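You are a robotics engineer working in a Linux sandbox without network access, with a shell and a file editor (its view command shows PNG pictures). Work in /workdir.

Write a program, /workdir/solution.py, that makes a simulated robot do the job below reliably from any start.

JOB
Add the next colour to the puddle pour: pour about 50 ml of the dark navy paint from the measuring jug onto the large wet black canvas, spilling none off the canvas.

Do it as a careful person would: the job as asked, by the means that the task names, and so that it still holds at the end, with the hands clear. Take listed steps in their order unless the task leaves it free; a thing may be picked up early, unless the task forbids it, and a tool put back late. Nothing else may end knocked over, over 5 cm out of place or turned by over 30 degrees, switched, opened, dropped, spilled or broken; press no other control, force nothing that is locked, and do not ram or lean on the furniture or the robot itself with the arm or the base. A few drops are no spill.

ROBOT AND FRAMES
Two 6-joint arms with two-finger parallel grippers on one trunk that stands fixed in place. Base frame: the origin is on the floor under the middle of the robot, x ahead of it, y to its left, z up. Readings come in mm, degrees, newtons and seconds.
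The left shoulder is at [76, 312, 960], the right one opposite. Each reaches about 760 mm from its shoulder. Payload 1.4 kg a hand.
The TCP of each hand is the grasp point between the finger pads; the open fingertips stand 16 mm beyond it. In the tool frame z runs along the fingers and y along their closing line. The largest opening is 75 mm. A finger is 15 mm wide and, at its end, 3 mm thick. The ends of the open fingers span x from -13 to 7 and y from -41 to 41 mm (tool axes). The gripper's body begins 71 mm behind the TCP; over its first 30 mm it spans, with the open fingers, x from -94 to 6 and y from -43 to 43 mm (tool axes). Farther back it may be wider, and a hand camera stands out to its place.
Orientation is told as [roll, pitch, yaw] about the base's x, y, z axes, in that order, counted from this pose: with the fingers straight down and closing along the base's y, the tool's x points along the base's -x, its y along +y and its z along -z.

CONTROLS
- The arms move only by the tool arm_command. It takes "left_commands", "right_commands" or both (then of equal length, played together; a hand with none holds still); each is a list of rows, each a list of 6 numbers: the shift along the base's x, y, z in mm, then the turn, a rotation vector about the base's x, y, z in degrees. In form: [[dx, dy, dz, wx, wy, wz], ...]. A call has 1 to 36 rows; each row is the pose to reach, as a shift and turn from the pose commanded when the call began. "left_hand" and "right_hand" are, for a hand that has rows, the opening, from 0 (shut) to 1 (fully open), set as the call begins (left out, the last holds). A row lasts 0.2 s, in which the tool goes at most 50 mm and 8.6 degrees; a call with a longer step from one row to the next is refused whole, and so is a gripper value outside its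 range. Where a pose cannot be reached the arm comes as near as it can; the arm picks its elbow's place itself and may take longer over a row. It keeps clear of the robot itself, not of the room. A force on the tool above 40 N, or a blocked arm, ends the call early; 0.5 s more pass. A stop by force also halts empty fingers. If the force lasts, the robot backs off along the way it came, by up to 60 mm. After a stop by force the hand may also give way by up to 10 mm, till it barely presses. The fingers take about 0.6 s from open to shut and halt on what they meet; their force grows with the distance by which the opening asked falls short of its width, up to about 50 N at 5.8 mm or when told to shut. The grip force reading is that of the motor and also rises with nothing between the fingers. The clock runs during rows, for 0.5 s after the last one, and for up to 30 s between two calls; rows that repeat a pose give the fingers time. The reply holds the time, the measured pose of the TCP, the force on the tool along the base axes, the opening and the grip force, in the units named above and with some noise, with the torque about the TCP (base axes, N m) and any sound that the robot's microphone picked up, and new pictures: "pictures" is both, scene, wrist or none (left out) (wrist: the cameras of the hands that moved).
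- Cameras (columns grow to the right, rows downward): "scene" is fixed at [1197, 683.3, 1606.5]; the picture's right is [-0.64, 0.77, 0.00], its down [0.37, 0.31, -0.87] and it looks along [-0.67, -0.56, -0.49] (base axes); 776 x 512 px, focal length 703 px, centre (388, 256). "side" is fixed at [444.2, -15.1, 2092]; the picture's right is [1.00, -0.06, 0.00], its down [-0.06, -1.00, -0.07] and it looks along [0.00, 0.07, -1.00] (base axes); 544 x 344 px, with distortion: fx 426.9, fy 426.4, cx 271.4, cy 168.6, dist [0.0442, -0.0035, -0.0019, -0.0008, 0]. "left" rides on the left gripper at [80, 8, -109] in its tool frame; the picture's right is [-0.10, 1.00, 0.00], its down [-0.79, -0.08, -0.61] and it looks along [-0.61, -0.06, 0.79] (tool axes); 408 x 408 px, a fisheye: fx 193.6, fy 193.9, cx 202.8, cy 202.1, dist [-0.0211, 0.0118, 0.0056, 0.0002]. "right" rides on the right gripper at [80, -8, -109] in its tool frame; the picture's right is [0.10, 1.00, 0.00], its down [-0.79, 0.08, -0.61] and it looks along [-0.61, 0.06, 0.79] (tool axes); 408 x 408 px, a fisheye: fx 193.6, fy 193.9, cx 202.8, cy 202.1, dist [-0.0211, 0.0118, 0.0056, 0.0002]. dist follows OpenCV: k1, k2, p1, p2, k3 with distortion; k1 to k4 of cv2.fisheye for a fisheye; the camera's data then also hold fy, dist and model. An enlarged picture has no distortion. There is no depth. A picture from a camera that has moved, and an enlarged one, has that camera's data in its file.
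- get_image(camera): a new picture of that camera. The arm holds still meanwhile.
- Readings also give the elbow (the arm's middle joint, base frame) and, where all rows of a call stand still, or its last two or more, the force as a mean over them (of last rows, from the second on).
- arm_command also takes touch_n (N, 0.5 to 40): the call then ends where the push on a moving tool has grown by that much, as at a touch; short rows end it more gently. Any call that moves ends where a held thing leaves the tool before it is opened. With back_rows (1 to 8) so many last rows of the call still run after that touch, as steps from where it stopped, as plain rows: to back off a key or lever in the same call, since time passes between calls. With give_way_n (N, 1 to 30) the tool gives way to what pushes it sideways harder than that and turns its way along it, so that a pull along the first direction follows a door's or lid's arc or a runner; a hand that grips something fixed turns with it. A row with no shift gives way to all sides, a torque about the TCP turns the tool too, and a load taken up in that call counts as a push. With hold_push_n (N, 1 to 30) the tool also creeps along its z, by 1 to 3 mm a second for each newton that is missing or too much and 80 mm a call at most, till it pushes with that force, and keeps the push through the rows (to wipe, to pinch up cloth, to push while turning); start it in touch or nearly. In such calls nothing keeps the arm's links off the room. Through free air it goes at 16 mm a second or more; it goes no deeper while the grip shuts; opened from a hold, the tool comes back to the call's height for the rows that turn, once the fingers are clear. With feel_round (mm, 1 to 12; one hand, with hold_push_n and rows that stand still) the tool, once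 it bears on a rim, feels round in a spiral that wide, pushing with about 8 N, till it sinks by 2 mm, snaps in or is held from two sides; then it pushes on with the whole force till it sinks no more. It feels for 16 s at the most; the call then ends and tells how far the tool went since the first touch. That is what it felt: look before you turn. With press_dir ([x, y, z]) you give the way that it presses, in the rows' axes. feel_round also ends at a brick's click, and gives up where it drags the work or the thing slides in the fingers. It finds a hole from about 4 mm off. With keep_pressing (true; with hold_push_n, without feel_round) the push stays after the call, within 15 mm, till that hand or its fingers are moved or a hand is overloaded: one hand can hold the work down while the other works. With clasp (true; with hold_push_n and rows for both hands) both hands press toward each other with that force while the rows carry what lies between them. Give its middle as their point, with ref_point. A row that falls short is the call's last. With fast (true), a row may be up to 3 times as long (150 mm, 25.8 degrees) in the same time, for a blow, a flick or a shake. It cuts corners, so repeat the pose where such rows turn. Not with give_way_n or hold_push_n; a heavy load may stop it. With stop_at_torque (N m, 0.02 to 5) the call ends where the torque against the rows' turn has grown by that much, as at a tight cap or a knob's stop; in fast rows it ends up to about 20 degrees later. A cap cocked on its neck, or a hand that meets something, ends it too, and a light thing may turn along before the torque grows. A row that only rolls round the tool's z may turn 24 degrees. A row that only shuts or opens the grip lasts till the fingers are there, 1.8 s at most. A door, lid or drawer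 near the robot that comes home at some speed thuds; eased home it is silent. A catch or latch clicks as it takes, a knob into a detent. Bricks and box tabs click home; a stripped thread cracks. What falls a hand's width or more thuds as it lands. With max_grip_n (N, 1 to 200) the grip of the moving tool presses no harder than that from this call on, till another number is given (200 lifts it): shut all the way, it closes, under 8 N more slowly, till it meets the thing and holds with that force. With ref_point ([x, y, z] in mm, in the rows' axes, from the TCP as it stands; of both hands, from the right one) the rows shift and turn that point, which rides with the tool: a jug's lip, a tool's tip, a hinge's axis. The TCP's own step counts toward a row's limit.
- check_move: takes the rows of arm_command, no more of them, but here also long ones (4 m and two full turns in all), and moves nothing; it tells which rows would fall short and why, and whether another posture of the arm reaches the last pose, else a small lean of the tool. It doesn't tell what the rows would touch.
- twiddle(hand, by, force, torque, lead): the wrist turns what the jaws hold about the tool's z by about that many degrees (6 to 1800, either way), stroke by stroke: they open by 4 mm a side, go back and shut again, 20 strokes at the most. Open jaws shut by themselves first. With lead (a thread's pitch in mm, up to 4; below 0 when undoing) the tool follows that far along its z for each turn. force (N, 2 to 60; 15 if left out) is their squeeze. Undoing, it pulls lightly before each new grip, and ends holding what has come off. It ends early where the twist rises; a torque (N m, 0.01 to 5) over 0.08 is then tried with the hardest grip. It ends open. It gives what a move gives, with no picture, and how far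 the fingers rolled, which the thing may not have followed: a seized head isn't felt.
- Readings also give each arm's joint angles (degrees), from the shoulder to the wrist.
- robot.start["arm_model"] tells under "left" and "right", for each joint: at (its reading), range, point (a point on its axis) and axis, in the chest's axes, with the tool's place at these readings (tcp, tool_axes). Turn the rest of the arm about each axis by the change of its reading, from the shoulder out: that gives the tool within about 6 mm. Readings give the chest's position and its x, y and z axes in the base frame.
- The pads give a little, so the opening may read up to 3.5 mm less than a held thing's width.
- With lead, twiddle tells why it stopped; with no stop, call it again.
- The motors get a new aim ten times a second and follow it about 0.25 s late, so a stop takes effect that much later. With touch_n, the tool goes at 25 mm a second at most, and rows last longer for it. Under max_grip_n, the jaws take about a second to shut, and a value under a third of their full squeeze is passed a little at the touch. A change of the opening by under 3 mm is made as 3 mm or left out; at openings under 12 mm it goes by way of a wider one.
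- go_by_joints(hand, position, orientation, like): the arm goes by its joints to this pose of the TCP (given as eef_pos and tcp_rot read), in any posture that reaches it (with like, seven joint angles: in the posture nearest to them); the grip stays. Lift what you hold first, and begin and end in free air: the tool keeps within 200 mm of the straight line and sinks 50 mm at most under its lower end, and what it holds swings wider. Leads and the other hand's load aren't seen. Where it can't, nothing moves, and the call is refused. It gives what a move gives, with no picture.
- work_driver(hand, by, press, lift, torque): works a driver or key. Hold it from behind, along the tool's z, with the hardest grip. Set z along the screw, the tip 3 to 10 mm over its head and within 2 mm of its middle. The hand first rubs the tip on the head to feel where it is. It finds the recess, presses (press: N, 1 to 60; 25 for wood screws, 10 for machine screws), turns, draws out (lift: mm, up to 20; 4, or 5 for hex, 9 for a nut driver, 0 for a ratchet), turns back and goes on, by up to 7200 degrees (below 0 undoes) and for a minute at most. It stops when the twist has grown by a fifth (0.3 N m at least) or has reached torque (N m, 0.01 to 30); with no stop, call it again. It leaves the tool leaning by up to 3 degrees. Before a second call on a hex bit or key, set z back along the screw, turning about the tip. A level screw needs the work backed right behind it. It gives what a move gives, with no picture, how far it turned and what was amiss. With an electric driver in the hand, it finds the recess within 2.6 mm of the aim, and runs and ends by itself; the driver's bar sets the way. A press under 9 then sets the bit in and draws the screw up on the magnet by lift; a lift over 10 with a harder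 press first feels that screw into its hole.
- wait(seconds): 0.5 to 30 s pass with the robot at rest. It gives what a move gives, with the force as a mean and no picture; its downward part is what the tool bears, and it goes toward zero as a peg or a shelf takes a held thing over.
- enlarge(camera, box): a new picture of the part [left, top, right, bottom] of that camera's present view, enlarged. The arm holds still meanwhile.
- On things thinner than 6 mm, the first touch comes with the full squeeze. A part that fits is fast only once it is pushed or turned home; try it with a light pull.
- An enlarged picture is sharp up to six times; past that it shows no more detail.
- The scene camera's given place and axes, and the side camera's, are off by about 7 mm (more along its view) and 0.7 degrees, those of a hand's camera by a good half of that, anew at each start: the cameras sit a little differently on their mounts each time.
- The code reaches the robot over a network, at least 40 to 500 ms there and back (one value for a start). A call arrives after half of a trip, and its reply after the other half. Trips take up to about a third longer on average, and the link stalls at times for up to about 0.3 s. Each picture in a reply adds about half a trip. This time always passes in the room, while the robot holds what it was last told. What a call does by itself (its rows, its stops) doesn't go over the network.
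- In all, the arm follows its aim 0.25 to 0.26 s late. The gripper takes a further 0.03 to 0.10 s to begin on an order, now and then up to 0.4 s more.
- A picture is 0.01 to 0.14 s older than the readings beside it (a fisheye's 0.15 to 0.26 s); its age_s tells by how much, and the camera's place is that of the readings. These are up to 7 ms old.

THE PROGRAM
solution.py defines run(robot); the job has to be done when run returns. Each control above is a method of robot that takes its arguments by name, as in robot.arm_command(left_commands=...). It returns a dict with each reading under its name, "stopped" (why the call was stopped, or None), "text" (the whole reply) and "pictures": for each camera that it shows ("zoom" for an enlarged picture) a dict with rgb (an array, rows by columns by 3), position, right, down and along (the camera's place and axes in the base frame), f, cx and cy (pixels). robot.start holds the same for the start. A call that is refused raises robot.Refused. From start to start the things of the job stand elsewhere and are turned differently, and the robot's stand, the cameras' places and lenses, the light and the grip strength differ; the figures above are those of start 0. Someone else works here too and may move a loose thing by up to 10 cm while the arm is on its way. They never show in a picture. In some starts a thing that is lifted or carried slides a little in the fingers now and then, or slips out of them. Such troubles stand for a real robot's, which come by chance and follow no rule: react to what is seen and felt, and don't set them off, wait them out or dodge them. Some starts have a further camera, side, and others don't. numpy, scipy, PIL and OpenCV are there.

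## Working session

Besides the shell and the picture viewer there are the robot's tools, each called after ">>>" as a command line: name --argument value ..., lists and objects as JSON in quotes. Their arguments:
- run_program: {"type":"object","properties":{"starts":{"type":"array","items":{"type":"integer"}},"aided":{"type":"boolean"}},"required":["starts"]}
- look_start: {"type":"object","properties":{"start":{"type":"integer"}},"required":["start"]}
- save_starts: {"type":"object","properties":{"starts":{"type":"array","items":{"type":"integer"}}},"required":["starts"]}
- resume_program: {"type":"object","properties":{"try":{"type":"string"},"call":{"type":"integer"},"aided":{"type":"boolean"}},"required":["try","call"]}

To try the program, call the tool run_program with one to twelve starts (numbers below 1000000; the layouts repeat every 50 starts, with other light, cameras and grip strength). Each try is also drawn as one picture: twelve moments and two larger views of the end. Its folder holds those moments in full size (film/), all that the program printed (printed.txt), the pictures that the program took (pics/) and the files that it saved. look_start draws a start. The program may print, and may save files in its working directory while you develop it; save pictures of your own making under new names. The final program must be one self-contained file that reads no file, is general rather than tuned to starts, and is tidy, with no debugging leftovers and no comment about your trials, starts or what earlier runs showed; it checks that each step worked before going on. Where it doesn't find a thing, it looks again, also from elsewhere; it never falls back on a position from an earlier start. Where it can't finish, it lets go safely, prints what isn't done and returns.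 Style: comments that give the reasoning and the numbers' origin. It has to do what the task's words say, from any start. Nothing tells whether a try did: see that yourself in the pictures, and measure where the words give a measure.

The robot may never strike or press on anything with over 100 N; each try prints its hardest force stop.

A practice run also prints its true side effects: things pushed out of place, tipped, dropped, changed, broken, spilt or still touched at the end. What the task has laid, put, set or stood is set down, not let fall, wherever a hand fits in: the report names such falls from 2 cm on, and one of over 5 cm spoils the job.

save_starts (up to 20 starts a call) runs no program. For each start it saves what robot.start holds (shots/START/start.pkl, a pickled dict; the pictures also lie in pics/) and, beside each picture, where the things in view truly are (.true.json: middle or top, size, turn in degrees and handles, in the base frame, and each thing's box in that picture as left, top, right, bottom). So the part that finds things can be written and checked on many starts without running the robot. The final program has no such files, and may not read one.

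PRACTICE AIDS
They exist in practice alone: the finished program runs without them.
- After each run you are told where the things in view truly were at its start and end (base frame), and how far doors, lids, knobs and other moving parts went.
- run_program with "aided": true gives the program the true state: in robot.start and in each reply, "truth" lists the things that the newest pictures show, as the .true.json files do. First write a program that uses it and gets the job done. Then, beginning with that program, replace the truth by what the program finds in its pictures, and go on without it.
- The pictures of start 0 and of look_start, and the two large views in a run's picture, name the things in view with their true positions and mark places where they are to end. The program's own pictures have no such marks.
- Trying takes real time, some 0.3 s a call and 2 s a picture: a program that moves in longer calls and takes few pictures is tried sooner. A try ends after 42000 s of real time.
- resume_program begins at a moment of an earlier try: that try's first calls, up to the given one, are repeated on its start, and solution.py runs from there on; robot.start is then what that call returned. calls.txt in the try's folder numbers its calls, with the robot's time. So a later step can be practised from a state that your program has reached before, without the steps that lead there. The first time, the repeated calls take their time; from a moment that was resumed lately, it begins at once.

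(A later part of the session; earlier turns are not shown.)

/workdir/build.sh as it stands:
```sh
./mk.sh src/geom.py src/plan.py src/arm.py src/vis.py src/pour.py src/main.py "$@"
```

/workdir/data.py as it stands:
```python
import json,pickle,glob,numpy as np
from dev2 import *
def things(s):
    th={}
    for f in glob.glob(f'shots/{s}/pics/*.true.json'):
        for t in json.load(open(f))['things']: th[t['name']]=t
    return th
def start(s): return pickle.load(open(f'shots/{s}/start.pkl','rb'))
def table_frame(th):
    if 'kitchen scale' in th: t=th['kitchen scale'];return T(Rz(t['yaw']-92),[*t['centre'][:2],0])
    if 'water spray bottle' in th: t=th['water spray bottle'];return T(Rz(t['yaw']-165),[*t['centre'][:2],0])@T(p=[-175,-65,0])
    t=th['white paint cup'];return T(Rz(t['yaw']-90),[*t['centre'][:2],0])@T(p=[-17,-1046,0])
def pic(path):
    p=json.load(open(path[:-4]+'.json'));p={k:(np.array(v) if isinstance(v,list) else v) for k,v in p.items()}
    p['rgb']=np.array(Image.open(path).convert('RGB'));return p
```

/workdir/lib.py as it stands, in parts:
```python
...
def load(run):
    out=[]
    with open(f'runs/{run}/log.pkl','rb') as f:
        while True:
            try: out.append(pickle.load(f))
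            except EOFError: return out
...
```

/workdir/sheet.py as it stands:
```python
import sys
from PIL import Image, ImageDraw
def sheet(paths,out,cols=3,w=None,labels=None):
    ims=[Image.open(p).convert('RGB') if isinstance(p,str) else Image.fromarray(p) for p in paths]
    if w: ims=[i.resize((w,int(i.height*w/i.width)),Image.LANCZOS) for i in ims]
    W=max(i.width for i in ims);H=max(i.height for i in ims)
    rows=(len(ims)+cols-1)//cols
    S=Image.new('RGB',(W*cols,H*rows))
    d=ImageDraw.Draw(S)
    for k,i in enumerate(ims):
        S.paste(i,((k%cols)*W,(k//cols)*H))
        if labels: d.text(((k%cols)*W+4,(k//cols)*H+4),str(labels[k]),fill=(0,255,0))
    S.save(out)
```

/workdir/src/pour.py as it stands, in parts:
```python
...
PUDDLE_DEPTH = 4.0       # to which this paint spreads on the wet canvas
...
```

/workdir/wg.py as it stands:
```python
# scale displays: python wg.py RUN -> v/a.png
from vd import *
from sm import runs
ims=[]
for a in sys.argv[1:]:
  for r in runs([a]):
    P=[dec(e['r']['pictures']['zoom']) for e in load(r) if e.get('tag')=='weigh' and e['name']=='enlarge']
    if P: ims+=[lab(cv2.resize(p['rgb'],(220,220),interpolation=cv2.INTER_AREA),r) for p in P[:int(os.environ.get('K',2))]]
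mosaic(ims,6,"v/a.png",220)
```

```bash
cd /workdir && K=3 python wg.py 025; ./build.sh src/devlog.py; cat src/devlog.py
```

```text
# ---- development only
import pickle as _pk, time as _tm, sys as _sys
np.set_printoptions(precision=1, suppress=True, linewidth=200)
class Spy:
    def __init__(s, robot):
        s._r = robot; s.start = robot.start; s.Refused = robot.Refused; s.log = []; s.tag = ''; s.truth = {}
        s._f = open('log.pkl', 'wb'); s._note('start', {}, robot.start, 0)
    def _note(s, name, kw, r, dt):
        r = dict(r); r.pop('arm_model', None)
        for t in r.get('truth', []): s.truth[t['name']] = t
        r['pictures'] = {k: dict(p, rgb=cv2.imencode('.png', p['rgb'], [cv2.IMWRITE_PNG_COMPRESSION, 1])[1].tobytes()) for k, p in r.get('pictures', {}).items()}
        st = []; f = _sys._getframe(2)
        while f and f.f_code.co_name != 'run': st.append(f.f_code.co_name); f = f.f_back
        arms = {h: dict(aim=a.aim, load=a.load, grip=a.grip, pose=a.pose) for h, a in getattr(s, 'arms', {}).items()}
        _pk.dump(dict(name=name, kw=kw, r=r, dt=dt, tag=s.tag, stack=st, arms=arms), s._f); s._f.flush()
    def note(s, **kw):
        _pk.dump(dict(name='note', **kw), s._f); s._f.flush()
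    def __getattr__(s, name):
        if name == 'arms': raise AttributeError
        def call(**kw):
            t = _tm.time(); r = getattr(s._r, name)(**kw); s._note(name, kw, r, _tm.time() - t); return r
        return call
_Arm_init = Arm.__init__
def _init(self, robot, hand):
    _Arm_init(self, robot, hand)
    if not hasattr(robot, 'arms'): robot.arms = {}
    robot.arms[hand] = self
Arm.__init__ = _init
_spy = None
def _logged(name):
    f = globals()[name]
    def g(*a, **k):
        t = _tm.process_time(); r = f(*a, **k); _spy.note(fn=name, out=tuple(r), cpu=_tm.process_time() - t); return r
    globals()[name] = g
for _n in ('find_jug', 'refind_jug', 'find_rings', 'find_canvas', 'find_edge', 'plan_step'): _logged(_n)
_ml = Puddle.covered_area
def _ml2(self, p):
    t = _tm.process_time(); r = _ml(self, p); _spy.note(fn='ml', out=self.ml(r), centre=self.centre, cpu=_tm.process_time() - t); return r
Puddle.covered_area = _ml2
WEIGH = globals().get('WEIGH', '')
def _weigh(job):
    _spy.tag = 'x'; job.picture('scene'); S, t = _spy.truth.get('kitchen scale'), _spy.truth['measuring jug']
    if S is None: return print('no scale')
    err = (job.jug[:3, 3] - t['centre'] - 14.5 * direction(t['yaw'])) * [1, 1, 0]
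    at = np.r_[S['centre'][:2], 918.0]; place = at - 15 * job.edge[1] + 30 * np.cross(UP, job.edge[1]) + err
    yaws = np.arange(-180., 180, 10); stands = standing(place, yaws); room = Room(job.jug[:3, 3], job.canvas, job.edge); opts = []
    for hand, side, slant, pl in itertools.product(HANDS, (1, -1), (45, 52, 58, 63), PINCH_PLACES):
        g = pinch(pl, slant, side); c = room.effort(hand, job.jug @ g, least=8) + SLANT_COST[slant]
        if np.isfinite(c):
            c = c + shortage(lift_slack(hand, stands @ g, 60), 6, 20) + 0.2 * np.abs(inverse(hand, stands @ g)[0][..., 4]) + 0.1 * np.abs(wrap(yaws - bearing(job.jug[:3, 0])))
            opts.append((c.min(), hand, (pl, slant, side), stands[c.argmin()]))
    c, hand, how, stand = min(opts, key=lambda o: o[0])
    if not np.isfinite(c): return print('scale out of reach')
    a = job.arms[hand]
    try:
        off = job.take(a, *how); job.stand = off @ job.jug; job.lift(a); job.stand = off @ stand
        job.carry(a, shift(z=50) @ job.stand)
    except TryAgain:
        job.park(); _survey(job); _spy.n = _spy.__dict__.get('n', 0) + 1
        return _weigh(job) if _spy.n < 3 else None
    job.park(); d = at - BASE[hand]
    a.reach_out(viewpoint(hand, bearing(d) - 25, 300, 1200, 45)); _spy.tag = 'weigh'
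    p = job.picture(hand); disp = at + 75 * job.edge[1]
    job.zoom(hand, p, circle(disp, 110))
    for c in ('scene', 'side'):
        if c in _spy.start['pictures']: job.zoom(c, _spy.start['pictures'][c], circle(disp, 70))
    _spy.tag = 'x'; a.park()
def _level(job, tag):
    J = job.jug[:3, 3]; a = min(job.arms.values(), key=lambda a: np.linalg.norm(J - BASE[a.hand])); d = J - BASE[a.hand]
    _spy.tag = 'x'; a.reach_out(viewpoint(a.hand, bearing(d), max(60, np.hypot(*d[:2]) - 135), J[2] + 255, 60)); a.hold(4)
    _spy.tag = tag; p = job.picture(a.hand); F = refind_jug(p, job.jug)[1]
    for m in (0, 5): job.zoom(a.hand, p, apply(F, circle(JUG_H * UP, 66 + m)))
    _spy.tag = 'x'; a.park(); _spy.tag = ''
_survey = Job.survey
def _survey2(self):
    first = self.jug is None; _survey(self)
    if first:
        if WEIGH != 'after': _level(self, 'L0')
        if WEIGH == 'before': _weigh(self); raise GiveUp('weighed')
    elif self.poured and self.jug[2, 3] == TABLE_Z:
        _level(self, 'L1'); _spy.tag = 'end'
        for c in ('scene', 'side'):
            if c in _spy.start['pictures']: self.zoom(c, _spy.start['pictures'][c], circle(rings_of(self.canvas), 200))
        if WEIGH == 'after': _weigh(self)
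        _spy.tag = ''
Job.survey = _survey2
_watch = Job.watch
def _watch2(self, w):
    arm = self.arms[other(w.hand)]; _spy.tag = 'held'
    J = (arm.pose @ np.linalg.inv(arm.grip))[:3, 3]; self.zoom('scene', _spy.start['pictures']['scene'], [circle(J, 100), circle(J + JUG_H * UP, 130)]); _spy.tag = ''
    return _watch(self, w)
Job.watch = _watch2
_dose = Job.dose
def _dose2(self, arm, spot, gauge):
    _spy.note(fn='dose', spot=spot, period=0, canvas=self.canvas); return _dose(self, arm, spot, gauge)
Job.dose = _dose2
_run = run
def run(robot):
    global _spy
    _spy = Spy(robot); _run(_spy)
```

View /workdir/v/a.png

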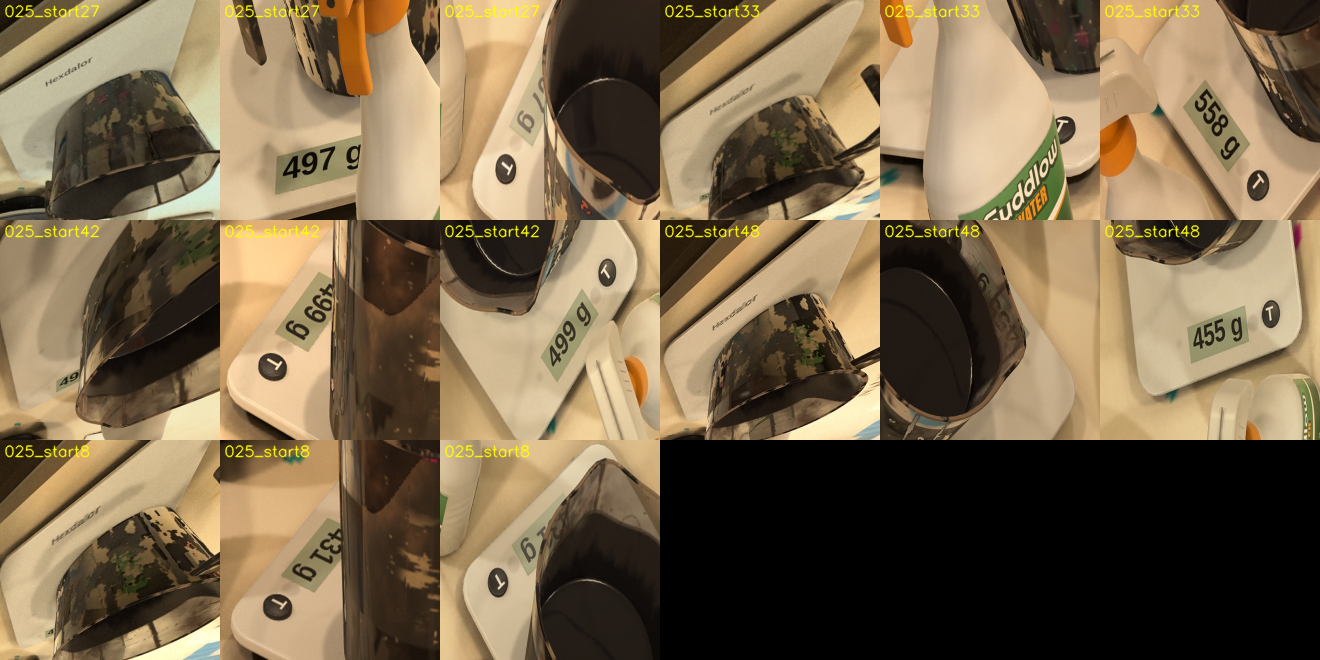

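```bash
cd /workdir
./build.sh src/devlog.py
```

```text
(no output)
```

>>> run_program --starts '[50,51,53,54,56,68,71,82,87,94]'

```text
start 50: the program ran to its end; ended at 254 s after 170 calls; force stops 0; side effects: none; picture: runs/026_start50/film.png
truly, at the start (base frame, mm): measuring jug middle [507.0, -144.0, 962.0], turned 2.0 degrees; large wet canvas middle [599.0, 198.0, 909.0], turned -3.0 degrees; kitchen scale middle [475.0, -450.0, 909.0], turned 92.0 degrees; kitchen scale tare button middle [559.0, -392.0, 919.0], slid to -0.0 (shut 0.0, open 2.0); white paint cup middle [492.0, 596.0, 948.0], turned 90.0 degrees; water spray bottle middle [650.0, -385.0, 1012.0], turned 165.0 degrees; magenta paint cup middle [609.0, 616.0, 947.0], turned 90.0 degrees; magenta-dipped stirring stick middle [614.0, 633.0, 971.0], turned 75.0 degrees
truly, at the end (base frame, mm): measuring jug middle [474.0, -104.0, 962.0], turned 170.0 degrees; large wet canvas middle [599.0, 198.0, 909.0], turned -3.0 degrees; kitchen scale middle [475.0, -450.0, 909.0], turned 92.0 degrees; kitchen scale tare button middle [559.0, -392.0, 919.0], slid to -0.0 (shut 0.0, open 2.0); pouring medium pump middle [458.0, -675.0, 1145.0], slid to -0.0 (shut 0.0, open 22.0); pouring medium jug middle [435.0, -675.0, 1007.0], turned 90.0 degrees; white paint cup middle [492.0, 596.0, 948.0], turned 90.0 degrees
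truly, parts that move: kitchen scale tare button slides from 0 (shut) to 2 (open) mm: -0 at the start, -0 to -0 on the way, -0 at the end; water spray bottle trigger turns from 0 (shut) to 20 (open) degrees: -0 at the start, -0 to -0 on the way, -0 at the end; pouring medium pump slides from 0 (shut) to 22 (open) mm: -0 at the start, -0 to -0 on the way, -0 at the end; torch gas knob turns from 0 (shut) to 90 (open) degrees: 0 at the start, 0 to 0 on the way, 0 at the end; rag box flap turns from 0 (shut) to 88 (open) degrees: 0 at the start, 0 to 0 on the way, 0 at the end
Poured about 53 ml; the jug stands on the table.

start 51: the program ran to its end; ended at 352 s after 179 calls; force stops 0; side effects: spilled 11 ml or g; spilled 11 ml, and the words allow no drop; something was spilt; picture: runs/026_start51/film.png
truly, at the start (base frame, mm): measuring jug middle [526.0, -253.0, 962.0], turned 111.0 degrees; large wet canvas middle [752.0, 136.0, 925.0], turned 178.0 degrees; kitchen scale middle [525.0, -500.0, 909.0], turned 92.0 degrees; kitchen scale tare button middle [609.0, -442.0, 919.0], slid to -0.0 (shut 0.0, open 2.0); white paint cup middle [542.0, 546.0, 948.0], turned 90.0 degrees; water spray bottle middle [700.0, -435.0, 1012.0], turned 165.0 degrees; magenta paint cup middle [659.0, 566.0, 947.0], turned 90.0 degrees
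truly, at the end (base frame, mm): measuring jug middle [589.0, -175.0, 972.0], turned 124.0 degrees; large wet canvas middle [752.0, 136.0, 925.0], turned 178.0 degrees; kitchen scale middle [525.0, -500.0, 909.0], turned 92.0 degrees; white paint cup middle [542.0, 546.0, 948.0], turned 90.0 degrees
truly, parts that move: kitchen scale tare button slides from 0 (shut) to 2 (open) mm: -0 at the start, -0 to -0 on the way, -0 at the end; water spray bottle trigger turns from 0 (shut) to 20 (open) degrees: -0 at the start, -0 to -0 on the way, -0 at the end; pouring medium pump slides from 0 (shut) to 22 (open) mm: -0 at the start, -0 to -0 on the way, -0 at the end; spinner plate turns from 0 (shut) to 360 (open) degrees: -0 at the start, -0 to -0 on the way, -0 at the end
Not done: the jug could not be taken and held. About 0 of 50 ml are poured.

start 53: the program ran to its end; ended at 348 s after 206 calls; force stops 0; side effects: none; picture: runs/026_start53/film.png
truly, at the start (base frame, mm): measuring jug middle [590.0, -112.0, 962.0], turned -39.0 degrees; large wet canvas middle [773.0, 253.0, 925.0], turned 1.0 degrees; kitchen scale middle [525.0, -450.0, 909.0], turned 92.0 degrees; kitchen scale tare button middle [609.0, -392.0, 919.0], slid to -0.0 (shut 0.0, open 2.0); white paint cup middle [542.0, 596.0, 948.0], turned 90.0 degrees; water spray bottle middle [700.0, -385.0, 1012.0], turned 165.0 degrees; pouring medium jug middle [485.0, -675.0, 1007.0], turned 90.0 degrees
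truly, at the end (base frame, mm): measuring jug middle [558.0, -89.0, 962.0], turned -169.0 degrees; large wet canvas middle [773.0, 253.0, 925.0], turned 1.0 degrees; kitchen scale middle [525.0, -450.0, 909.0], turned 92.0 degrees; kitchen scale tare button middle [609.0, -392.0, 919.0], slid to -0.0 (shut 0.0, open 2.0); pouring medium jug middle [485.0, -675.0, 1007.0], turned 90.0 degrees; pouring medium pump middle [508.0, -675.0, 1145.0], slid to -0.0 (shut 0.0, open 22.0); white paint cup middle [542.0, 596.0, 948.0], turned 90.0 degrees
truly, parts that move: kitchen scale tare button slides from 0 (shut) to 2 (open) mm: -0 at the start, -0 to -0 on the way, -0 at the end; pouring medium pump slides from 0 (shut) to 22 (open) mm: -0 at the start, -0 to -0 on the way, -0 at the end; water spray bottle trigger turns from 0 (shut) to 20 (open) degrees: -0 at the start, -0 to -0 on the way, -0 at the end; torch gas knob turns from 0 (shut) to 90 (open) degrees: 0 at the start, 0 to 0 on the way, 0 at the end
Poured about 43 ml; the jug stands on the table.

start 54: the program ran to its end; ended at 249 s after 199 calls; force stops 0; side effects: none; picture: runs/026_start54/film.png
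truly, at the start (base frame, mm): measuring jug middle [646.0, -198.0, 962.0], turned -126.0 degrees; large wet canvas middle [641.0, 217.0, 925.0], turned -12.0 degrees; kitchen scale middle [475.0, -450.0, 909.0], turned 92.0 degrees; kitchen scale tare button middle [559.0, -392.0, 919.0], slid to -0.0 (shut 0.0, open 2.0); white paint cup middle [492.0, 596.0, 948.0], turned 90.0 degrees; water spray bottle middle [650.0, -385.0, 1012.0], turned 165.0 degrees; magenta paint cup middle [609.0, 616.0, 947.0], turned 90.0 degrees; magenta-dipped stirring stick middle [614.0, 633.0, 971.0], turned 75.0 degrees
truly, at the end (base frame, mm): measuring jug middle [532.0, -44.0, 962.0], turned -131.0 degrees; large wet canvas middle [640.0, 217.0, 925.0], turned -12.0 degrees; kitchen scale middle [475.0, -450.0, 909.0], turned 92.0 degrees; kitchen scale tare button middle [559.0, -392.0, 919.0], slid to -0.0 (shut 0.0, open 2.0); pouring medium pump middle [458.0, -675.0, 1145.0], slid to -0.0 (shut 0.0, open 22.0); white paint cup middle [492.0, 596.0, 948.0], turned 90.0 degrees; pouring medium jug middle [435.0, -675.0, 1007.0], turned 90.0 degrees
truly, parts that move: kitchen scale tare button slides from 0 (shut) to 2 (open) mm: -0 at the start, -0 to -0 on the way, -0 at the end; water spray bottle trigger turns from 0 (shut) to 20 (open) degrees: -0 at the start, -0 to -0 on the way, -0 at the end; pouring medium pump slides from 0 (shut) to 22 (open) mm: -0 at the start, -0 to -0 on the way, -0 at the end; spinner plate turns from 0 (shut) to 360 (open) degrees: -0 at the start, -0 to -0 on the way, -0 at the end; torch gas knob turns from 0 (shut) to 90 (open) degrees: 0 at the start, 0 to 0 on the way, 0 at the end; rag box flap turns from 0 (shut) to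 88 (open) degrees: 0 at the start, 0 to 0 on the way, 0 at the end
Poured about 50 ml; the jug stands on the table.

start 56: the program ran to its end; ended at 237 s after 140 calls; force stops 0; side effects: none; picture: runs/026_start56/film.png
truly, at the start (base frame, mm): measuring jug middle [571.0, -244.0, 962.0], turned -144.0 degrees; large wet canvas middle [725.0, 196.0, 925.0], turned -8.0 degrees; kitchen scale middle [575.0, -500.0, 909.0], turned 92.0 degrees; kitchen scale tare button middle [659.0, -442.0, 919.0], slid to -0.0 (shut 0.0, open 2.0); white paint cup middle [592.0, 546.0, 948.0], turned 90.0 degrees
truly, at the end (base frame, mm): measuring jug middle [570.0, -112.0, 962.0], turned -158.0 degrees; large wet canvas middle [725.0, 196.0, 925.0], turned -8.0 degrees; kitchen scale middle [575.0, -500.0, 909.0], turned 92.0 degrees
truly, parts that move: kitchen scale tare button slides from 0 (shut) to 2 (open) mm: -0 at the start, -0 to -0 on the way, -0 at the end; water spray bottle trigger turns from 0 (shut) to 20 (open) degrees: -0 at the start, -0 to -0 on the way, -0 at the end; torch gas knob turns from 0 (shut) to 90 (open) degrees: 0 at the start, 0 to 0 on the way, 0 at the end
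Poured about 53 ml; the jug stands on the table.

start 68: the program ran to its end; ended at 183 s after 201 calls; force stops 0; side effects: none; picture: runs/026_start68/film.png
truly, at the start (base frame, mm): measuring jug middle [440.0, -505.0, 962.0], turned -173.0 degrees; large wet canvas middle [670.0, -107.0, 925.0], turned -9.0 degrees; white paint cup middle [442.0, 246.0, 948.0], turned 90.0 degrees; magenta-dipped stirring stick middle [564.0, 283.0, 971.0], turned 75.0 degrees; magenta paint cup middle [559.0, 266.0, 947.0], turned 90.0 degrees; copper-dipped stirring stick middle [625.0, 233.0, 901.0], turned -174.0 degrees; kitchen scale middle [425.0, -800.0, 909.0], turned 92.0 degrees; kitchen scale tare button middle [509.0, -742.0, 919.0], slid to -0.0 (shut 0.0, open 2.0); gold paint cup middle [731.0, 266.0, 948.0], turned 90.0 degrees; gold-dipped stirring stick middle [743.0, 253.0, 971.0], turned -48.0 degrees; water spray bottle middle [600.0, -735.0, 1012.0], turned 165.0 degrees
truly, at the end (base frame, mm): measuring jug middle [434.0, -530.0, 962.0], turned 100.0 degrees; large wet canvas middle [670.0, -107.0, 925.0], turned -9.0 degrees; white paint cup middle [442.0, 246.0, 948.0], turned 90.0 degrees; magenta-dipped stirring stick middle [564.0, 283.0, 971.0], turned 75.0 degrees; magenta paint cup middle [559.0, 266.0, 947.0], turned 90.0 degrees
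truly, parts that move: kitchen scale tare button slides from 0 (shut) to 2 (open) mm: -0 at the start, -0 to -0 on the way, -0 at the end; water spray bottle trigger turns from 0 (shut) to 20 (open) degrees: -0 at the start, -0 to -0 on the way, -0 at the end; rag box flap turns from 0 (shut) to 88 (open) degrees: 0 at the start, 0 to 0 on the way, 0 at the end; torch gas knob turns from 0 (shut) to 90 (open) degrees: 0 at the start, 0 to 0 on the way, 0 at the end
Poured about 49 ml; the jug stands on the table.

start 71: the program ran to its end; ended at 304 s after 227 calls; force stops 0; side effects: none; picture: runs/026_start71/film.png
truly, at the start (base frame, mm): measuring jug middle [638.0, 377.0, 962.0], turned 54.0 degrees; large wet canvas middle [342.0, 727.0, 925.0], turned 27.0 degrees
truly, at the end (base frame, mm): measuring jug middle [560.0, 471.0, 962.0], turned -106.0 degrees; large wet canvas middle [342.0, 727.0, 925.0], turned 27.0 degrees
truly, parts that move: water spray bottle trigger turns from 0 (shut) to 20 (open) degrees: -0 at the start, -0 to -0 on the way, -0 at the end; kitchen scale tare button slides from 0 (shut) to 2 (open) mm: -0 at the start, -0 to -0 on the way, -0 at the end; spinner plate turns from 0 (shut) to 360 (open) degrees: -0 at the start, -0 to -0 on the way, -0 at the end; torch gas knob turns from 0 (shut) to 90 (open) degrees: 0 at the start, 0 to 0 on the way, 0 at the end; torch igniter button slides from 0 (shut) to 6 (open) mm: -0 at the start, -0 to -0 on the way, -0 at the end; rag box flap turns from 0 (shut) to 88 (open) degrees: 0 at the start, 0 to 0 on the way, 0 at the end
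Poured about 49 ml; the jug stands on the table.

start 82: the program ran to its end; ended at 245 s after 151 calls; force stops 0; side effects: none; picture: runs/026_start82/film.png
truly, at the start (base frame, mm): measuring jug middle [186.0, -542.0, 962.0], turned -34.0 degrees; large wet canvas middle [729.0, -469.0, 925.0], turned -136.0 degrees; kitchen scale middle [53.0, -760.0, 909.0], turned 47.0 degrees; kitchen scale tare button middle [153.0, -779.0, 919.0], slid to -0.0 (shut 0.0, open 2.0); water spray bottle middle [223.0, -838.0, 1012.0], turned 120.0 degrees; water spray bottle trigger middle [238.0, -864.0, 1080.0], turned to -0.0 degrees (shut 0.0, open 20.0); pouring medium jug middle [-134.0, -891.0, 1007.0], turned 45.0 degrees; pouring medium pump middle [-118.0, -907.0, 1145.0], slid to -0.0 (shut 0.0, open 22.0)
truly, at the end (base frame, mm): measuring jug middle [256.0, -589.0, 962.0], turned 28.0 degrees; large wet canvas middle [729.0, -469.0, 925.0], turned -136.0 degrees
truly, parts that move: kitchen scale tare button slides from 0 (shut) to 2 (open) mm: -0 at the start, -0 to -0 on the way, -0 at the end; water spray bottle trigger turns from 0 (shut) to 20 (open) degrees: -0 at the start, -0 to -0 on the way, -0 at the end; pouring medium pump slides from 0 (shut) to 22 (open) mm: -0 at the start, -0 to -0 on the way, -0 at the end; spinner plate turns from 0 (shut) to 360 (open) degrees: -0 at the start, -0 to -0 on the way, -0 at the end
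Poured about 47 ml; the jug stands on the table.

start 87: the program ran to its end; ended at 214 s after 136 calls; force stops 1, the hardest at 40 N; side effects: none; picture: runs/026_start87/film.png
truly, at the start (base frame, mm): measuring jug middle [465.0, -246.0, 962.0], turned -112.0 degrees; large wet canvas middle [751.0, 303.0, 925.0], turned 0.0 degrees; kitchen scale middle [475.0, -450.0, 909.0], turned 92.0 degrees; pouring medium jug middle [435.0, -675.0, 1007.0], turned 90.0 degrees; water spray bottle middle [650.0, -385.0, 1012.0], turned 165.0 degrees; white paint cup middle [492.0, 596.0, 948.0], turned 90.0 degrees; pouring medium pump middle [458.0, -675.0, 1145.0], slid to -0.0 (shut 0.0, open 22.0); water spray bottle trigger middle [680.0, -393.0, 1080.0], turned to -0.0 degrees (shut 0.0, open 20.0)
truly, at the end (base frame, mm): measuring jug middle [451.0, -176.0, 962.0], turned -172.0 degrees; large wet canvas middle [751.0, 303.0, 925.0], turned 0.0 degrees; kitchen scale middle [475.0, -450.0, 909.0], turned 92.0 degrees; pouring medium pump middle [458.0, -675.0, 1145.0], slid to -0.0 (shut 0.0, open 22.0); pouring medium jug middle [435.0, -675.0, 1007.0], turned 90.0 degrees; white paint cup middle [492.0, 596.0, 948.0], turned 90.0 degrees
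truly, parts that move: pouring medium pump slides from 0 (shut) to 22 (open) mm: -0 at the start, -0 to -0 on the way, -0 at the end; water spray bottle trigger turns from 0 (shut) to 20 (open) degrees: -0 at the start, -0 to -0 on the way, -0 at the end; kitchen scale tare button slides from 0 (shut) to 2 (open) mm: -0 at the start, -0 to -0 on the way, -0 at the end; torch gas knob turns from 0 (shut) to 90 (open) degrees: 0 at the start, 0 to 0 on the way, 0 at the end; torch igniter button slides from 0 (shut) to 6 (open) mm: -0 at the start, -0 to -0 on the way, -0 at the end; rag box flap turns from 0 (shut) to 88 (open) degrees: 0 at the start, 0 to 0 on the way, 0 at the end
Not done: the left arm was stopped on its way. About 0 of 50 ml are poured.

start 94: the program ran to its end; ended at 208 s after 193 calls; force stops 0; side effects: none; picture: runs/026_start94/film.png
truly, at the start (base frame, mm): measuring jug middle [538.0, -251.0, 962.0], turned -72.0 degrees; large wet canvas middle [751.0, 192.0, 925.0], turned 8.0 degrees; kitchen scale middle [525.0, -450.0, 909.0], turned 92.0 degrees; kitchen scale tare button middle [609.0, -392.0, 919.0], slid to -0.0 (shut 0.0, open 2.0); white paint cup middle [542.0, 596.0, 948.0], turned 90.0 degrees; water spray bottle middle [700.0, -385.0, 1012.0], turned 165.0 degrees; pouring medium jug middle [485.0, -675.0, 1007.0], turned 90.0 degrees
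truly, at the end (base frame, mm): measuring jug middle [504.0, -196.0, 962.0], turned -158.0 degrees; large wet canvas middle [751.0, 192.0, 925.0], turned 8.0 degrees; kitchen scale middle [525.0, -450.0, 909.0], turned 92.0 degrees; pouring medium pump middle [508.0, -675.0, 1145.0], slid to -0.0 (shut 0.0, open 22.0); pouring medium jug middle [485.0, -675.0, 1007.0], turned 90.0 degrees; kitchen scale tare button middle [609.0, -392.0, 919.0], slid to -0.0 (shut 0.0, open 2.0); white paint cup middle [542.0, 596.0, 948.0], turned 90.0 degrees
truly, parts that move: kitchen scale tare button slides from 0 (shut) to 2 (open) mm: -0 at the start, -0 to -0 on the way, -0 at the end; pouring medium pump slides from 0 (shut) to 22 (open) mm: -0 at the start, -0 to -0 on the way, -0 at the end; water spray bottle trigger turns from 0 (shut) to 20 (open) degrees: -0 at the start, -0 to -0 on the way, -0 at the end; torch gas knob turns from 0 (shut) to 90 (open) degrees: 0 at the start, 0 to 0 on the way, 0 at the end; rag box flap turns from 0 (shut) to 88 (open) degrees: 0 at the start, 0 to 0 on the way, 0 at the end
Poured about 49 ml; the jug stands on the table.
```

```bash
cd /workdir && cat sm.py | head -60 && python sm.py 026 2>&1 | cut -c1-260 | head -80
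```

```text
# compact summary of runs: python sm.py 021 [starts]
from lib import *
def runs(a): return [r[5:] for r in sorted(glob.glob(f'runs/{a[0]}_*')) if not a[1:] or r.split('start')[1] in a[1:]]
def summ(run,ml=True):
    L=load(run);o=[];t=None;lastml=-1;tips=0
    for i,e in enumerate(L):
        f=e.get('fn')
        if f=='plan_step': s=e['out'];o.append(f"\n  [{i}] {s[0][0]} {tuple(int(v) for v in s[1])} {'POUR' if s[2] else 'relay'}")
        if f=='refind_jug' and L[i-1].get('tag','x')=='': o.append('rf%.2f'%e['out'][0])
        if f=='dose': o.append('\n    dose T=%.2f:'%e['period'])
        if f=='ml' and ml:
            m=round(e['out'])
            if m>0 and (m!=lastml): o.append('%s%d'%(('^' if tips==1 else '^%d:'%tips) if tips else '',m)+('@%d'%t['tilt'] if lastml<=0 and t else ''));tips=0
            lastml=m
        if e['name']=='note': continue
        t=tr(e) or t
        if e['name']=='arm_command':
            h='left' if 'left_commands' in e['kw'] else 'right';r=e['r'];st=e['stack']
            if 'dose' in st and 'tip' in st:
                if len(e['kw'][h+'_commands'])>2: o.append('STOP')
                else: tips+=1
            if e['kw'].get(h+'_hand')==0 or 'carry' in st: o.append(('c' if 'carry' in st else 'w')+'%.1f'%r[h+'_gripper_width'])
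            if r['stopped']: o.append(f"!![{i}] {st[1]} "+r['stopped'][:70])
    print(run,' '.join(o))
if __name__=='__main__':
    for r in runs(sys.argv[1:]): summ(r)
026_start50 
  [20] r (224, 52, 1) relay rf0.66 w9.2 c9.2 
  [47] l (81, 52, -1) relay rf0.68 w8.9 c8.8 
  [74] l (128, 52, -1) POUR rf0.63 w8.8 c8.0 
    dose T=0.00: ^18:2 ^6 8 11 12 14 15 16 17 19 20 21 22 23 24 25 26 27 28 29 30 31 32 33 34 35 36 37 ^38 ^3:39 41 44 STOP 53 c7.9
026_start51 
  [20] r (128, 58, 1) POUR rf0.59 w8.2 c0.0 !![33] carry stopped in row 19 (right hand): the held thing left the tool; the comm 
  [52] r (128, 63, 1) POUR rf0.59 
  [82] r (128, 63, 1) POUR rf0.60 
  [112] r (128, 63, 1) POUR rf0.56 
  [142] r (128, 63, 1) POUR rf0.59 
  [172] r (128, 63, 1) POUR rf0.59 
  [202] r (128, 63, 1) POUR rf0.57 
  [232] r (128, 63, 1) POUR rf0.58 
  [262] r (128, 63, 1) POUR rf0.59 w0.0 
  [293] r (128, 63, 1) POUR rf0.58
026_start53 
  [20] r (144, 52, -1) relay rf0.57 w7.0 c7.0 
  [47] l (128, 63, -1) POUR rf0.65 
  [59] l (128, 63, -1) POUR rf0.60 w11.9 !![71] lift stopped in row 10 (left hand): the held thing left the tool; the comma 
  [82] l (128, 63, -1) POUR rf0.61 w9.1 c0.0 !![95] carry stopped in row 8 (left hand): the held thing left the tool; the comman 
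  [106] l (128, 63, -1) POUR rf0.57 w9.8 !![119] lift stopped in row 10 (left hand): the held thing left the tool; the comma 
  [130] l (128, 63, -1) POUR rf0.62 w9.1 c8.0 
    dose T=0.00: ^22:4 7 9 10 11 12 13 15 16 17 18 19 20 21 22 23 24 25 26 ^27 ^29 ^31 ^35 34 35 37 41 STOP 43 c8.0
026_start54 
  [20] r (116, 45, -1) relay rf0.63 w8.4 c8.4 
  [47] l (128, 52, -1) POUR rf0.66 w9.1 c0.0 !![60] carry stopped in row 7 (left hand): the held thing left the tool; the comman 
  [71] l (128, 52, -1) POUR rf0.64 w10.4 c9.7 
    dose T=0.00: ^22:1 ^4 5 6 7 8 9 10 11 12 13 14 15 16 17 18 19 ^20 ^25 26 27 28 29 30 31 32 33 34 35 36 37 38 39 40 ^41 ^44 45 STOP 50 c9.2
026_start56 
  [20] r (102, 45, -1) relay rf0.69 w7.8 c7.8 
  [47] l (128, 58, -1) POUR rf0.64 w11.5 c8.9 
    dose T=0.00: ^16:5 7 10 12 14 15 17 18 19 20 21 23 ^25 ^27 ^33 34 36 37 39 40 41 42 43 44 45 ^46 ^48 STOP 53 c8.9
026_start68 
  [20] r (81, 45, -1) relay rf0.67 w6.7 c5.9 
  [47] r (128, 58, 1) POUR rf0.62 w9.5 c9.4 
    dose T=0.00: ^18:2 3 ^5 6 7 8 9 10 11 12 13 14 15 16 17 18 19 20 21 22 23 24 25 26 27 28 29 ^31 ^34 35 36 37 38 39 40 41 42 43 44 45 STOP 49 48 49 c9.4
026_start71 
  [20] l (252, 63, -1) relay rf0.61 w12.0 c0.0 !![33] carry stopped in row 15 (left hand): the held thing left the tool; the comma 
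  [44] l (231, 52, -1) relay rf0.65 w9.8 c9.8 
  [71] l (128, 52, -1) POUR rf0.61 w9.4 c4.1 
  [98] l (144, 45, -1) relay rf0.67 w6.7 c6.7 
  [125] l (128, 52, -1) POUR rf0.64 w8.4 c8.4 
    dose T=0.00: ^20:2 3 4 ^7 9 10 11 13 14 15 16 17 18 19 20 21 22 23 24 25 26 27 28 29 30 ^32 ^33 ^36 37 38 39 40 41 42 43 44 45 STOP 48 49 c7.2
026_start82 
  [20] r (224, 45, 1) relay rf0.65 
  [32] r (224, 45, 1) relay rf0.58 w6.3 c6.3 
  [59] r (128, 58, 1) POUR rf0.63 w8.9 c8.9 
    dose T=0.00: ^18:3 4 ^6 ^9 11 13 15 17 18 20 21 22 23 24 25 26 27 ^28 ^30 ^34 35 37 38 40 41 42 43 44 STOP 47 c8.7
026_start87 
  [20] r (123, 45, -1) relay rf0.68 w7.7 c7.6 
  [47] l (128, 63, -1) POUR rf0.62 w11.0 c11.0 
    dose T=0.00: ^19:1 ^4 5 6 7 ^9 11 14 15 17 18 19 20 21 22 23 ^25 ^27 ^29 ^31 ^35 37 39 40 42 43 44 45 STOP !![197] tip stopped in row 3 (left hand): the arm was blocked; the commanded pose  STOP !![198] tip stopped in row 5 (left hand): the arm was blocked
026_start94 
  [20] r (137, 45, -1) relay rf0.66 w6.4 c6.4 
  [47] l (128, 63, -1) POUR rf0.66 w12.6 c12.6 
    dose T=0.00: ^22:2 3 ^6 7 8 9 10 11 12 13 14 15 16 17 18 19 20 21 22 23 24 25 26 27 28 29 ^31 ^32 ^35 36 38 39 40 41 42 43 44 45 46 STOP 49 c12.4
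```

View /workdir/runs/026_start51/film.png

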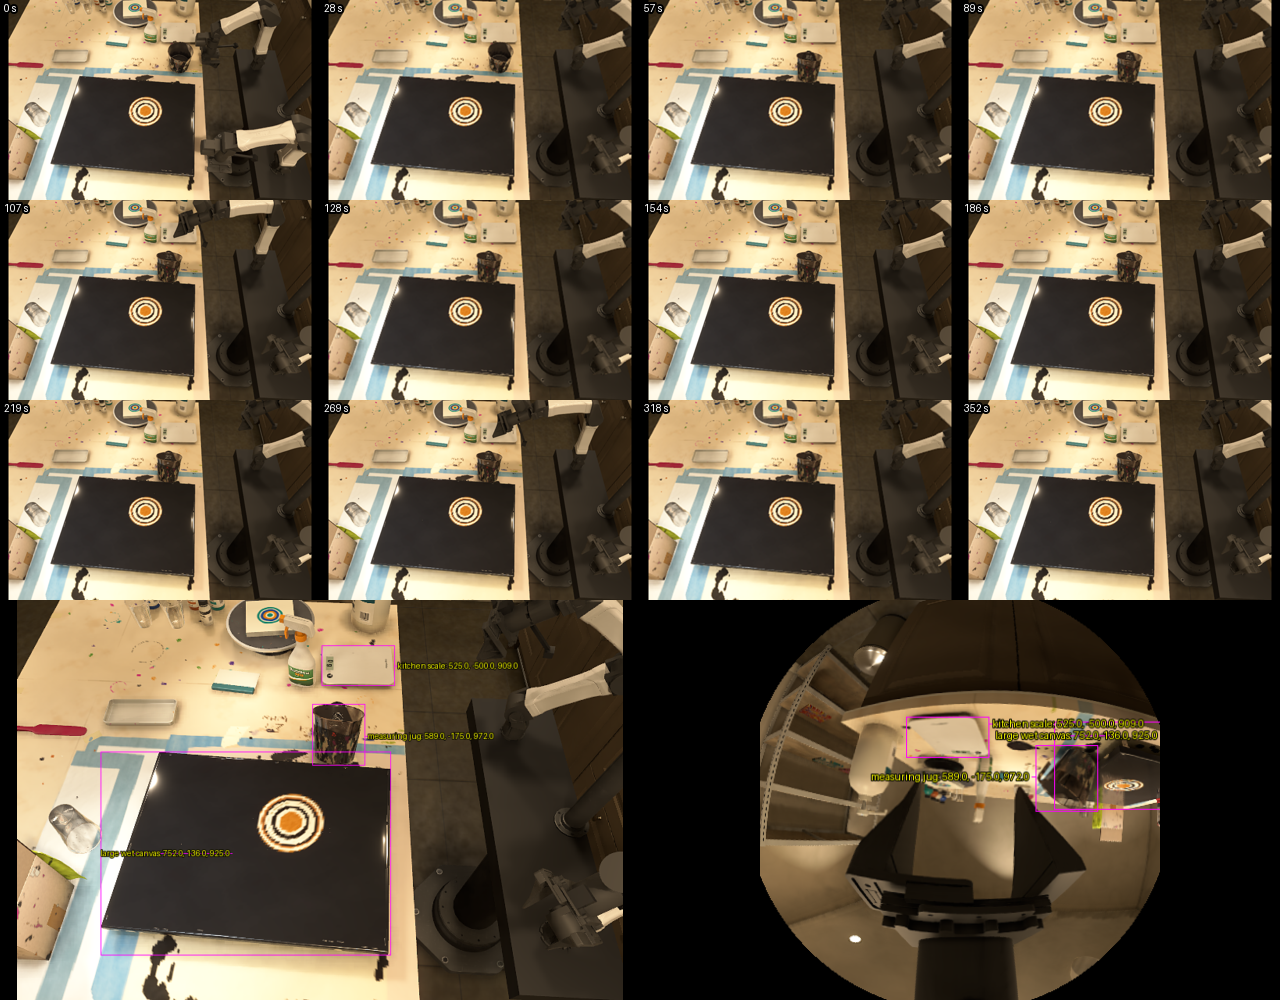

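```bash
cd /workdir && cat show.py lib.py sd.py; python show.py 026_start51 20 66 | cut -c1-250
```

```text
from lib import *
def sh(v):
    if isinstance(v,(tuple,list)): return '('+' '.join(sh(x) for x in v)+')'
    if isinstance(v,np.ndarray) and v.shape==(4,4): return '%s y%d l%.0f'%(v[:3,3].round().astype(int),bearing(v[:3,0]),lean(v))
    if isinstance(v,(float,np.floating)): return '%.2f'%v
    return str(v)
if __name__=='__main__':
  L=load(sys.argv[1]);a,b=(int(sys.argv[2]),int(sys.argv[3])) if len(sys.argv)>2 else (0,9999)
  for i,e in enumerate(L):
    if not a<=i<=b: continue
    if e['name']=='note': print(i,*[sh(v) for k,v in e.items() if k not in('name','cpu')]);continue
    t=tr(e);ts=t and 'J'+sh(true_jug(t))[:-3]+' t%d'%t['tilt'] or ''
    if e['name']!='arm_command': continue
    h='left' if 'left_commands' in e['kw'] else 'right';r=e['r'];P=rp(r,h);A=e['arms'][h]['aim']
    print(i,e['tag'] or '/'.join(e['stack'][1:3][::-1]),h[0],'t%.0f'%r['clock'],'dt%.0f'%e['dt'],P[:3,3].round().astype(int),'e',(P[:3,3]-A[:3,3]).round().astype(int),'st%d'%inverse(h,P)[1],'w',r[h+'_gripper_width'],ts,r['stopped'] or '',[k+str(r[k]) for k in r if 'sound' in k or 'heard' in k] or '')
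import sys
from data import things,start,table_frame,pic
from sheet import sheet
import os,glob,json,pickle,time
for _f in ('geom','plan','vis','pour'):
    if os.path.exists(f'src/{_f}.py'): exec(compile(open(f'src/{_f}.py').read(),f'src/{_f}.py','exec'))
np.set_printoptions(precision=1,suppress=True,linewidth=200)
def true_jug(t): return shift(*t['centre'][:2],t['foot_top_z'][0])@turn('z',t['yaw'])@shift(14.5)
def true_canvas(t): return shift(*t['centre'][:2],t['centre'][2]+25)@turn('z',t['yaw'])
ODD={7:(45,[0,0]),21:(45,[0,0])}
def true_edge(s):
    if s in(7,21):
        n=direction(45.);return n*500,n
    F=table_frame(things(s));return apply(F,np.array([-135,0,900.])),F[:3,0]
def grip_par(g):
    side=1 if np.cross(g[:3,3],g[:3,2])[2]>0 else -1
    return int(round(bearing(g[:3,3])*side%360)),int(round(np.degrees(np.arccos(-g[2,2])))),side
def load(run):
    out=[]
    with open(f'runs/{run}/log.pkl','rb') as f:
        while True:
            try: out.append(pickle.load(f))
            except EOFError: return out
def dec(p): return dict(p,rgb=cv2.imdecode(np.frombuffer(p['rgb'],'u1'),1))
def tr(e,name='measuring jug'):
    for t in e['r'].get('truth',[]):
        if t['name']==name: return t
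def rp(r,h):
    a=r[h+'_tcp_rot'];return shift(*r[h+'_eef_pos'])@turn('z',a[2])@turn('y',a[1])@turn('x',a[0])@DOWN
# direction of slides in the hand's frame (fw, in, up)
from sm import *
def poses(t):
    d=np.array(t['handles'][0])-t['centre'];p=np.degrees(np.arcsin(d[2]/np.linalg.norm(d)))-7.5
    r=np.sqrt(max(t['tilt']**2-p*p,0))
    return [shift(*t['centre'])@turn('z',t['yaw'])@turn('y',p)@turn('x',s*r)@shift(14.5,0,-62) for s in(1,-1)]
for a in sys.argv[1:]:
  for r in runs([a]):
    L=load(r);t=None;o=None
    for i,e in enumerate(L):
        if e['name']=='note': continue
        t=tr(e) or t
        if e['name']!='arm_command': continue
        h='left' if 'left_commands' in e['kw'] else 'right';R=e['r'];w=R[h+'_gripper_width'];P=rp(R,h)
        if e['kw'].get(h+'_hand')==0:
            H=h;J0=blend(*poses(t),.5);P0=P;w0=lw=w;f=unit(P[:3,2]*[1,1,0]);l=np.cross(UP,f);side=np.sign(l@(J0-P)[:3,3]);M=np.array([f,l*side,UP]);o=[r[:3],r[9:],f'[{i}] w{w}']
        elif o and h==H:
            if e['kw'].get(h+'_hand',0)>0 or w<1.2 or e['stack'][1:3]==['line','put']:
                if len(o)>3: print(*o)
                o=None
            elif w<lw-.5:
                D=[P0@np.linalg.inv(P)@J@np.linalg.inv(J0) for J in poses(t)];D=min(D,key=lambda D:np.linalg.norm((M@(apply(D,P0[:3,3])-P0[:3,3]))*[.3,1,0]))
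                v=M@rotation_between(np.eye(4),D)*side;lw=w
                o.append('| %s w%.1f move %s rot %s'%(e['stack'][1],w,(M@(apply(D,P0[:3,3])-P0[:3,3])).round().astype(int),v.round().astype(int)))
20 plan_step (right (128 58 1) True [ 535 -256  900] y111 l0)
21 reach_out/swing r t32 dt3 [ 483 -298 1103] e [-2  0 -1] st120 w 38.0   
23 refind_jug (0.59 [ 532 -217  913] y110 l5)
25 find_rings (0.95 [694  82 971] y0 l2)
27 find_rings (0.94 [693  84 973] y0 l2)
28 find_canvas (2.06 [760 138 973] y178 l0)
29 take/line r t36 dt2 [ 510 -285 1070] e [ 0 -2  5] st131 w 38.0   
30 take/lift r t38 dt2 [ 508 -286 1009] e [-2 -4  4] st172 w 38.0   
31 take/hold r t40 dt2 [ 508 -286 1009] e [-2 -3  4] st172 w 8.2   
32 lift/lift r t43 dt4 [ 513 -283 1039] e [ 3 -1 -2] st150 w 8.1   
33 pour/carry r t48 dt65 [ 595  -94 1143] e [ -2 -18  45] st22 w 0.0  stopped in row 19 (right hand): the held thing left the tool; the commanded pose is now the measured one 
34 park/hold r t49 dt48 [ 595  -93 1143] e [0 0 0] st22 w 34.1   
35 park/lift r t51 dt6 [ 558 -108 1196] e [ 4  1 -7] st9 w 34.1   
36 park/swing r t57 dt5 [ 214 -356 1119] e [ 0 -1  0] st156 w 74.6   
39 find_jug (0.58 [703  21 828] y39 l19 0.01)
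41 find_jug (0.53 [ 590 -218  858] y51 l6 0.00)
43 find_jug (0.54 [314 303 976] y-140 l14 0.05)
45 find_jug (0.61 [689  14 828] y-25 l23 0.01)
47 find_jug (0.83 [ 597 -148  930] y121 l29 0.03)
48 find_rings (0.95 [694  82 971] y0 l2)
50 find_rings (0.94 [693  84 974] y0 l2)
51 find_canvas (1.84 [760 139 974] y178 l0)
52 plan_step (right (128 63 1) True [ 535 -256  900] y140 l0)
53 reach_out/swing r t73 dt4 [ 540 -289 1087] e [-4  4 -2] st124 w 37.6   
55 refind_jug (0.59 [ 592 -120  949] y122 l33)
57 find_rings (0.95 [694  82 971] y0 l2)
59 find_rings (0.94 [693  84 973] y0 l2)
60 find_canvas (1.87 [760 138 973] y178 l0)
61 take/line r t78 dt2 [ 572 -254 1058] e [-2  0  6] st132 w 37.6   
62 take/lift r t80 dt5 [ 586 -237 1028] e [ 10 -12  28] st154 w 37.6   
63 take/lift r t81 dt5 [ 588 -237 1027] e [ 12 -11  34] st156 w 37.6   
64 park/hold r t82 dt2 [ 588 -237 1027] e [ 12 -11  34] st157 w 33.5   
65 park/lift r t84 dt11 [ 577 -230 1084] e [ 1 -3 -9] st103 w 33.5   
66 park/swing r t89 dt4 [ 215 -356 1122] e [1 0 2] st154 w 75.0   
```

```bash
cd /workdir && python show.py 026_start87 190 204 | cut -c1-300; python - <<'E'
from lib import *
L=load('026_start87')
for i in (197,198): print(L[i]['r']['text'][:900]); print(np.round(L[i]['kw']['left_commands'],1)[:8])
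E
```

```text
190 ml 41.72 [-37.8  10.5]
192 ml 43.08 [-37.8  10.5]
194 ml 43.82 [-37.6  10.5]
196 ml 44.98 [-37.6  10.5]
197 dose/tip l t170 dt37 [ 747  461 1118] e [  9  -3 -42] st10 w 10.9  stopped in row 3 (left hand): the arm was blocked; the commanded pose is now the measured one 
198 dose/tip l t172 dt10 [ 742  461 1177] e [ 4 -2 17] st2 w 10.9  stopped in row 5 (left hand): the arm was blocked; the commanded pose is now the measured one 
199 pour/tip l t173 dt4 [ 754  462 1115] e [94  0 -3] st3 w 10.9  stopped in row 1 (left hand): the force on the tool passed its limit at 40 N (the readings are from after the stop); the commanded pose is now the measured one 
200 pour/tip l t181 dt73 [ 657  461 1163] e [-2 -1 45] st1 w 10.8   
201 pour/tip l t183 dt6 [ 657  460 1146] e [-2 -2 27] st1 w 10.8   
202 park/swing r t189 dt11 [ 211 -357 1120] e [-3 -1  1] st153 w 75.0   
203 put/carry l t197 dt15 [ 484 -161 1091] e [ 0 -4 32] st47 w 10.8   
204 put/line l t200 dt4 [ 483 -161 1057] e [-1 -5 33] st65 w 10.8   
clock: 169.6
left_eef_pos: [746.8, 460.6, 1118.0]
left_tcp_rot: [106.2, -61.2, -63.5]
left_contact_force: [2.3, -0.6, -1.3]
left_ft_torque: [0.01, 0.03, -0.06]
left_gripper_width: 10.9
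left_grip_force: 55.4
left_joint angles: [-3.4, 60.4, 0.0, 36.3, -16.3, 127.1, -33.7]
left_elbow: [309.1, 314.9, 1091.0]
right_eef_pos: [370.6, -29.3, 1236.1]
right_tcp_rot: [0.4, -54.7, 40.2]
right_contact_force: [-0.6, -0.3, -0.5]
right_ft_torque: [0.05, -0.02, -0.03]
right_gripper_width: 75.0
right_grip_force: 0.0
right_joint angles: [41.1, 13.1, 0.0, 40.5, 71.7, 90.4, 0.5]
right_elbow: [120.0, -248.1, 1216.7]
left joints allow a turn about the tool's z of: [50.0, -150.0]
chest position: [0.1, 0.1, 960.0]
chest axes: [[1.0, 0.0, -0.0001], [0.0, 1.0, 0.0], [0.0001, 0.0, 1.0]]
stops so far: 1
stopped in row 3 (left hand): the arm was blocked; the commanded pose is now the measured one
[[-0.8  2.6  0.6 -1.9  0.3 -0.3]
 [-3.5  9.1  1.4 -7.3  1.2 -1. ]
 [-5.2 11.1  1.4 -9.2  1.5 -1.3]]
clock: 171.8
left_eef_pos: [741.6, 461.2, 1177.3]
left_tcp_rot: [123.9, -63.7, -78.9]
left_contact_force: [-10.9, -0.7, -4.4]
left_ft_torque: [0.03, -0.01, -0.05]
left_gripper_width: 10.9
left_grip_force: 54.7
left_joint angles: [-3.4, 62.7, 0.0, 24.5, -15.3, 127.2, -33.5]
left_elbow: [314.0, 314.9, 1081.0]
right_eef_pos: [370.6, -29.3, 1236.2]
right_tcp_rot: [0.4, -54.7, 40.2]
right_contact_force: [0.0, -0.1, -0.9]
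right_ft_torque: [0.04, -0.01, 0.01]
right_gripper_width: 75.0
right_grip_force: 0.0
right_joint angles: [41.1, 13.1, 0.0, 40.5, 71.7, 90.3, 0.5]
right_elbow: [120.0, -248.1, 1216.7]
left joints allow a turn about the tool's z of: [0.0, -140.0]
chest position: [0.1, 0.1, 960.0]
chest axes: [[1.0, 0.0, -0.0001], [0.0, 1.0, 0.0], [0.0001, 0.0, 1.0]]
stops so far: 2
stopped in row 5 (left hand): the arm was blocked; the commanded pose is now the measured one
[[ -2.4  -0.   10.9   0.1  -1.8  -0. ]
 [-11.7  -0.1  52.6   0.4  -8.5  -0.2]
 [-21.   -0.2  94.3   0.7 -15.3  -0.4]
 [-23.4  -0.3 105.1   0.8 -17.1  -0.4]
 [-23.4  -0.3 105.1   0.8 -17.1  -0.4]]
```

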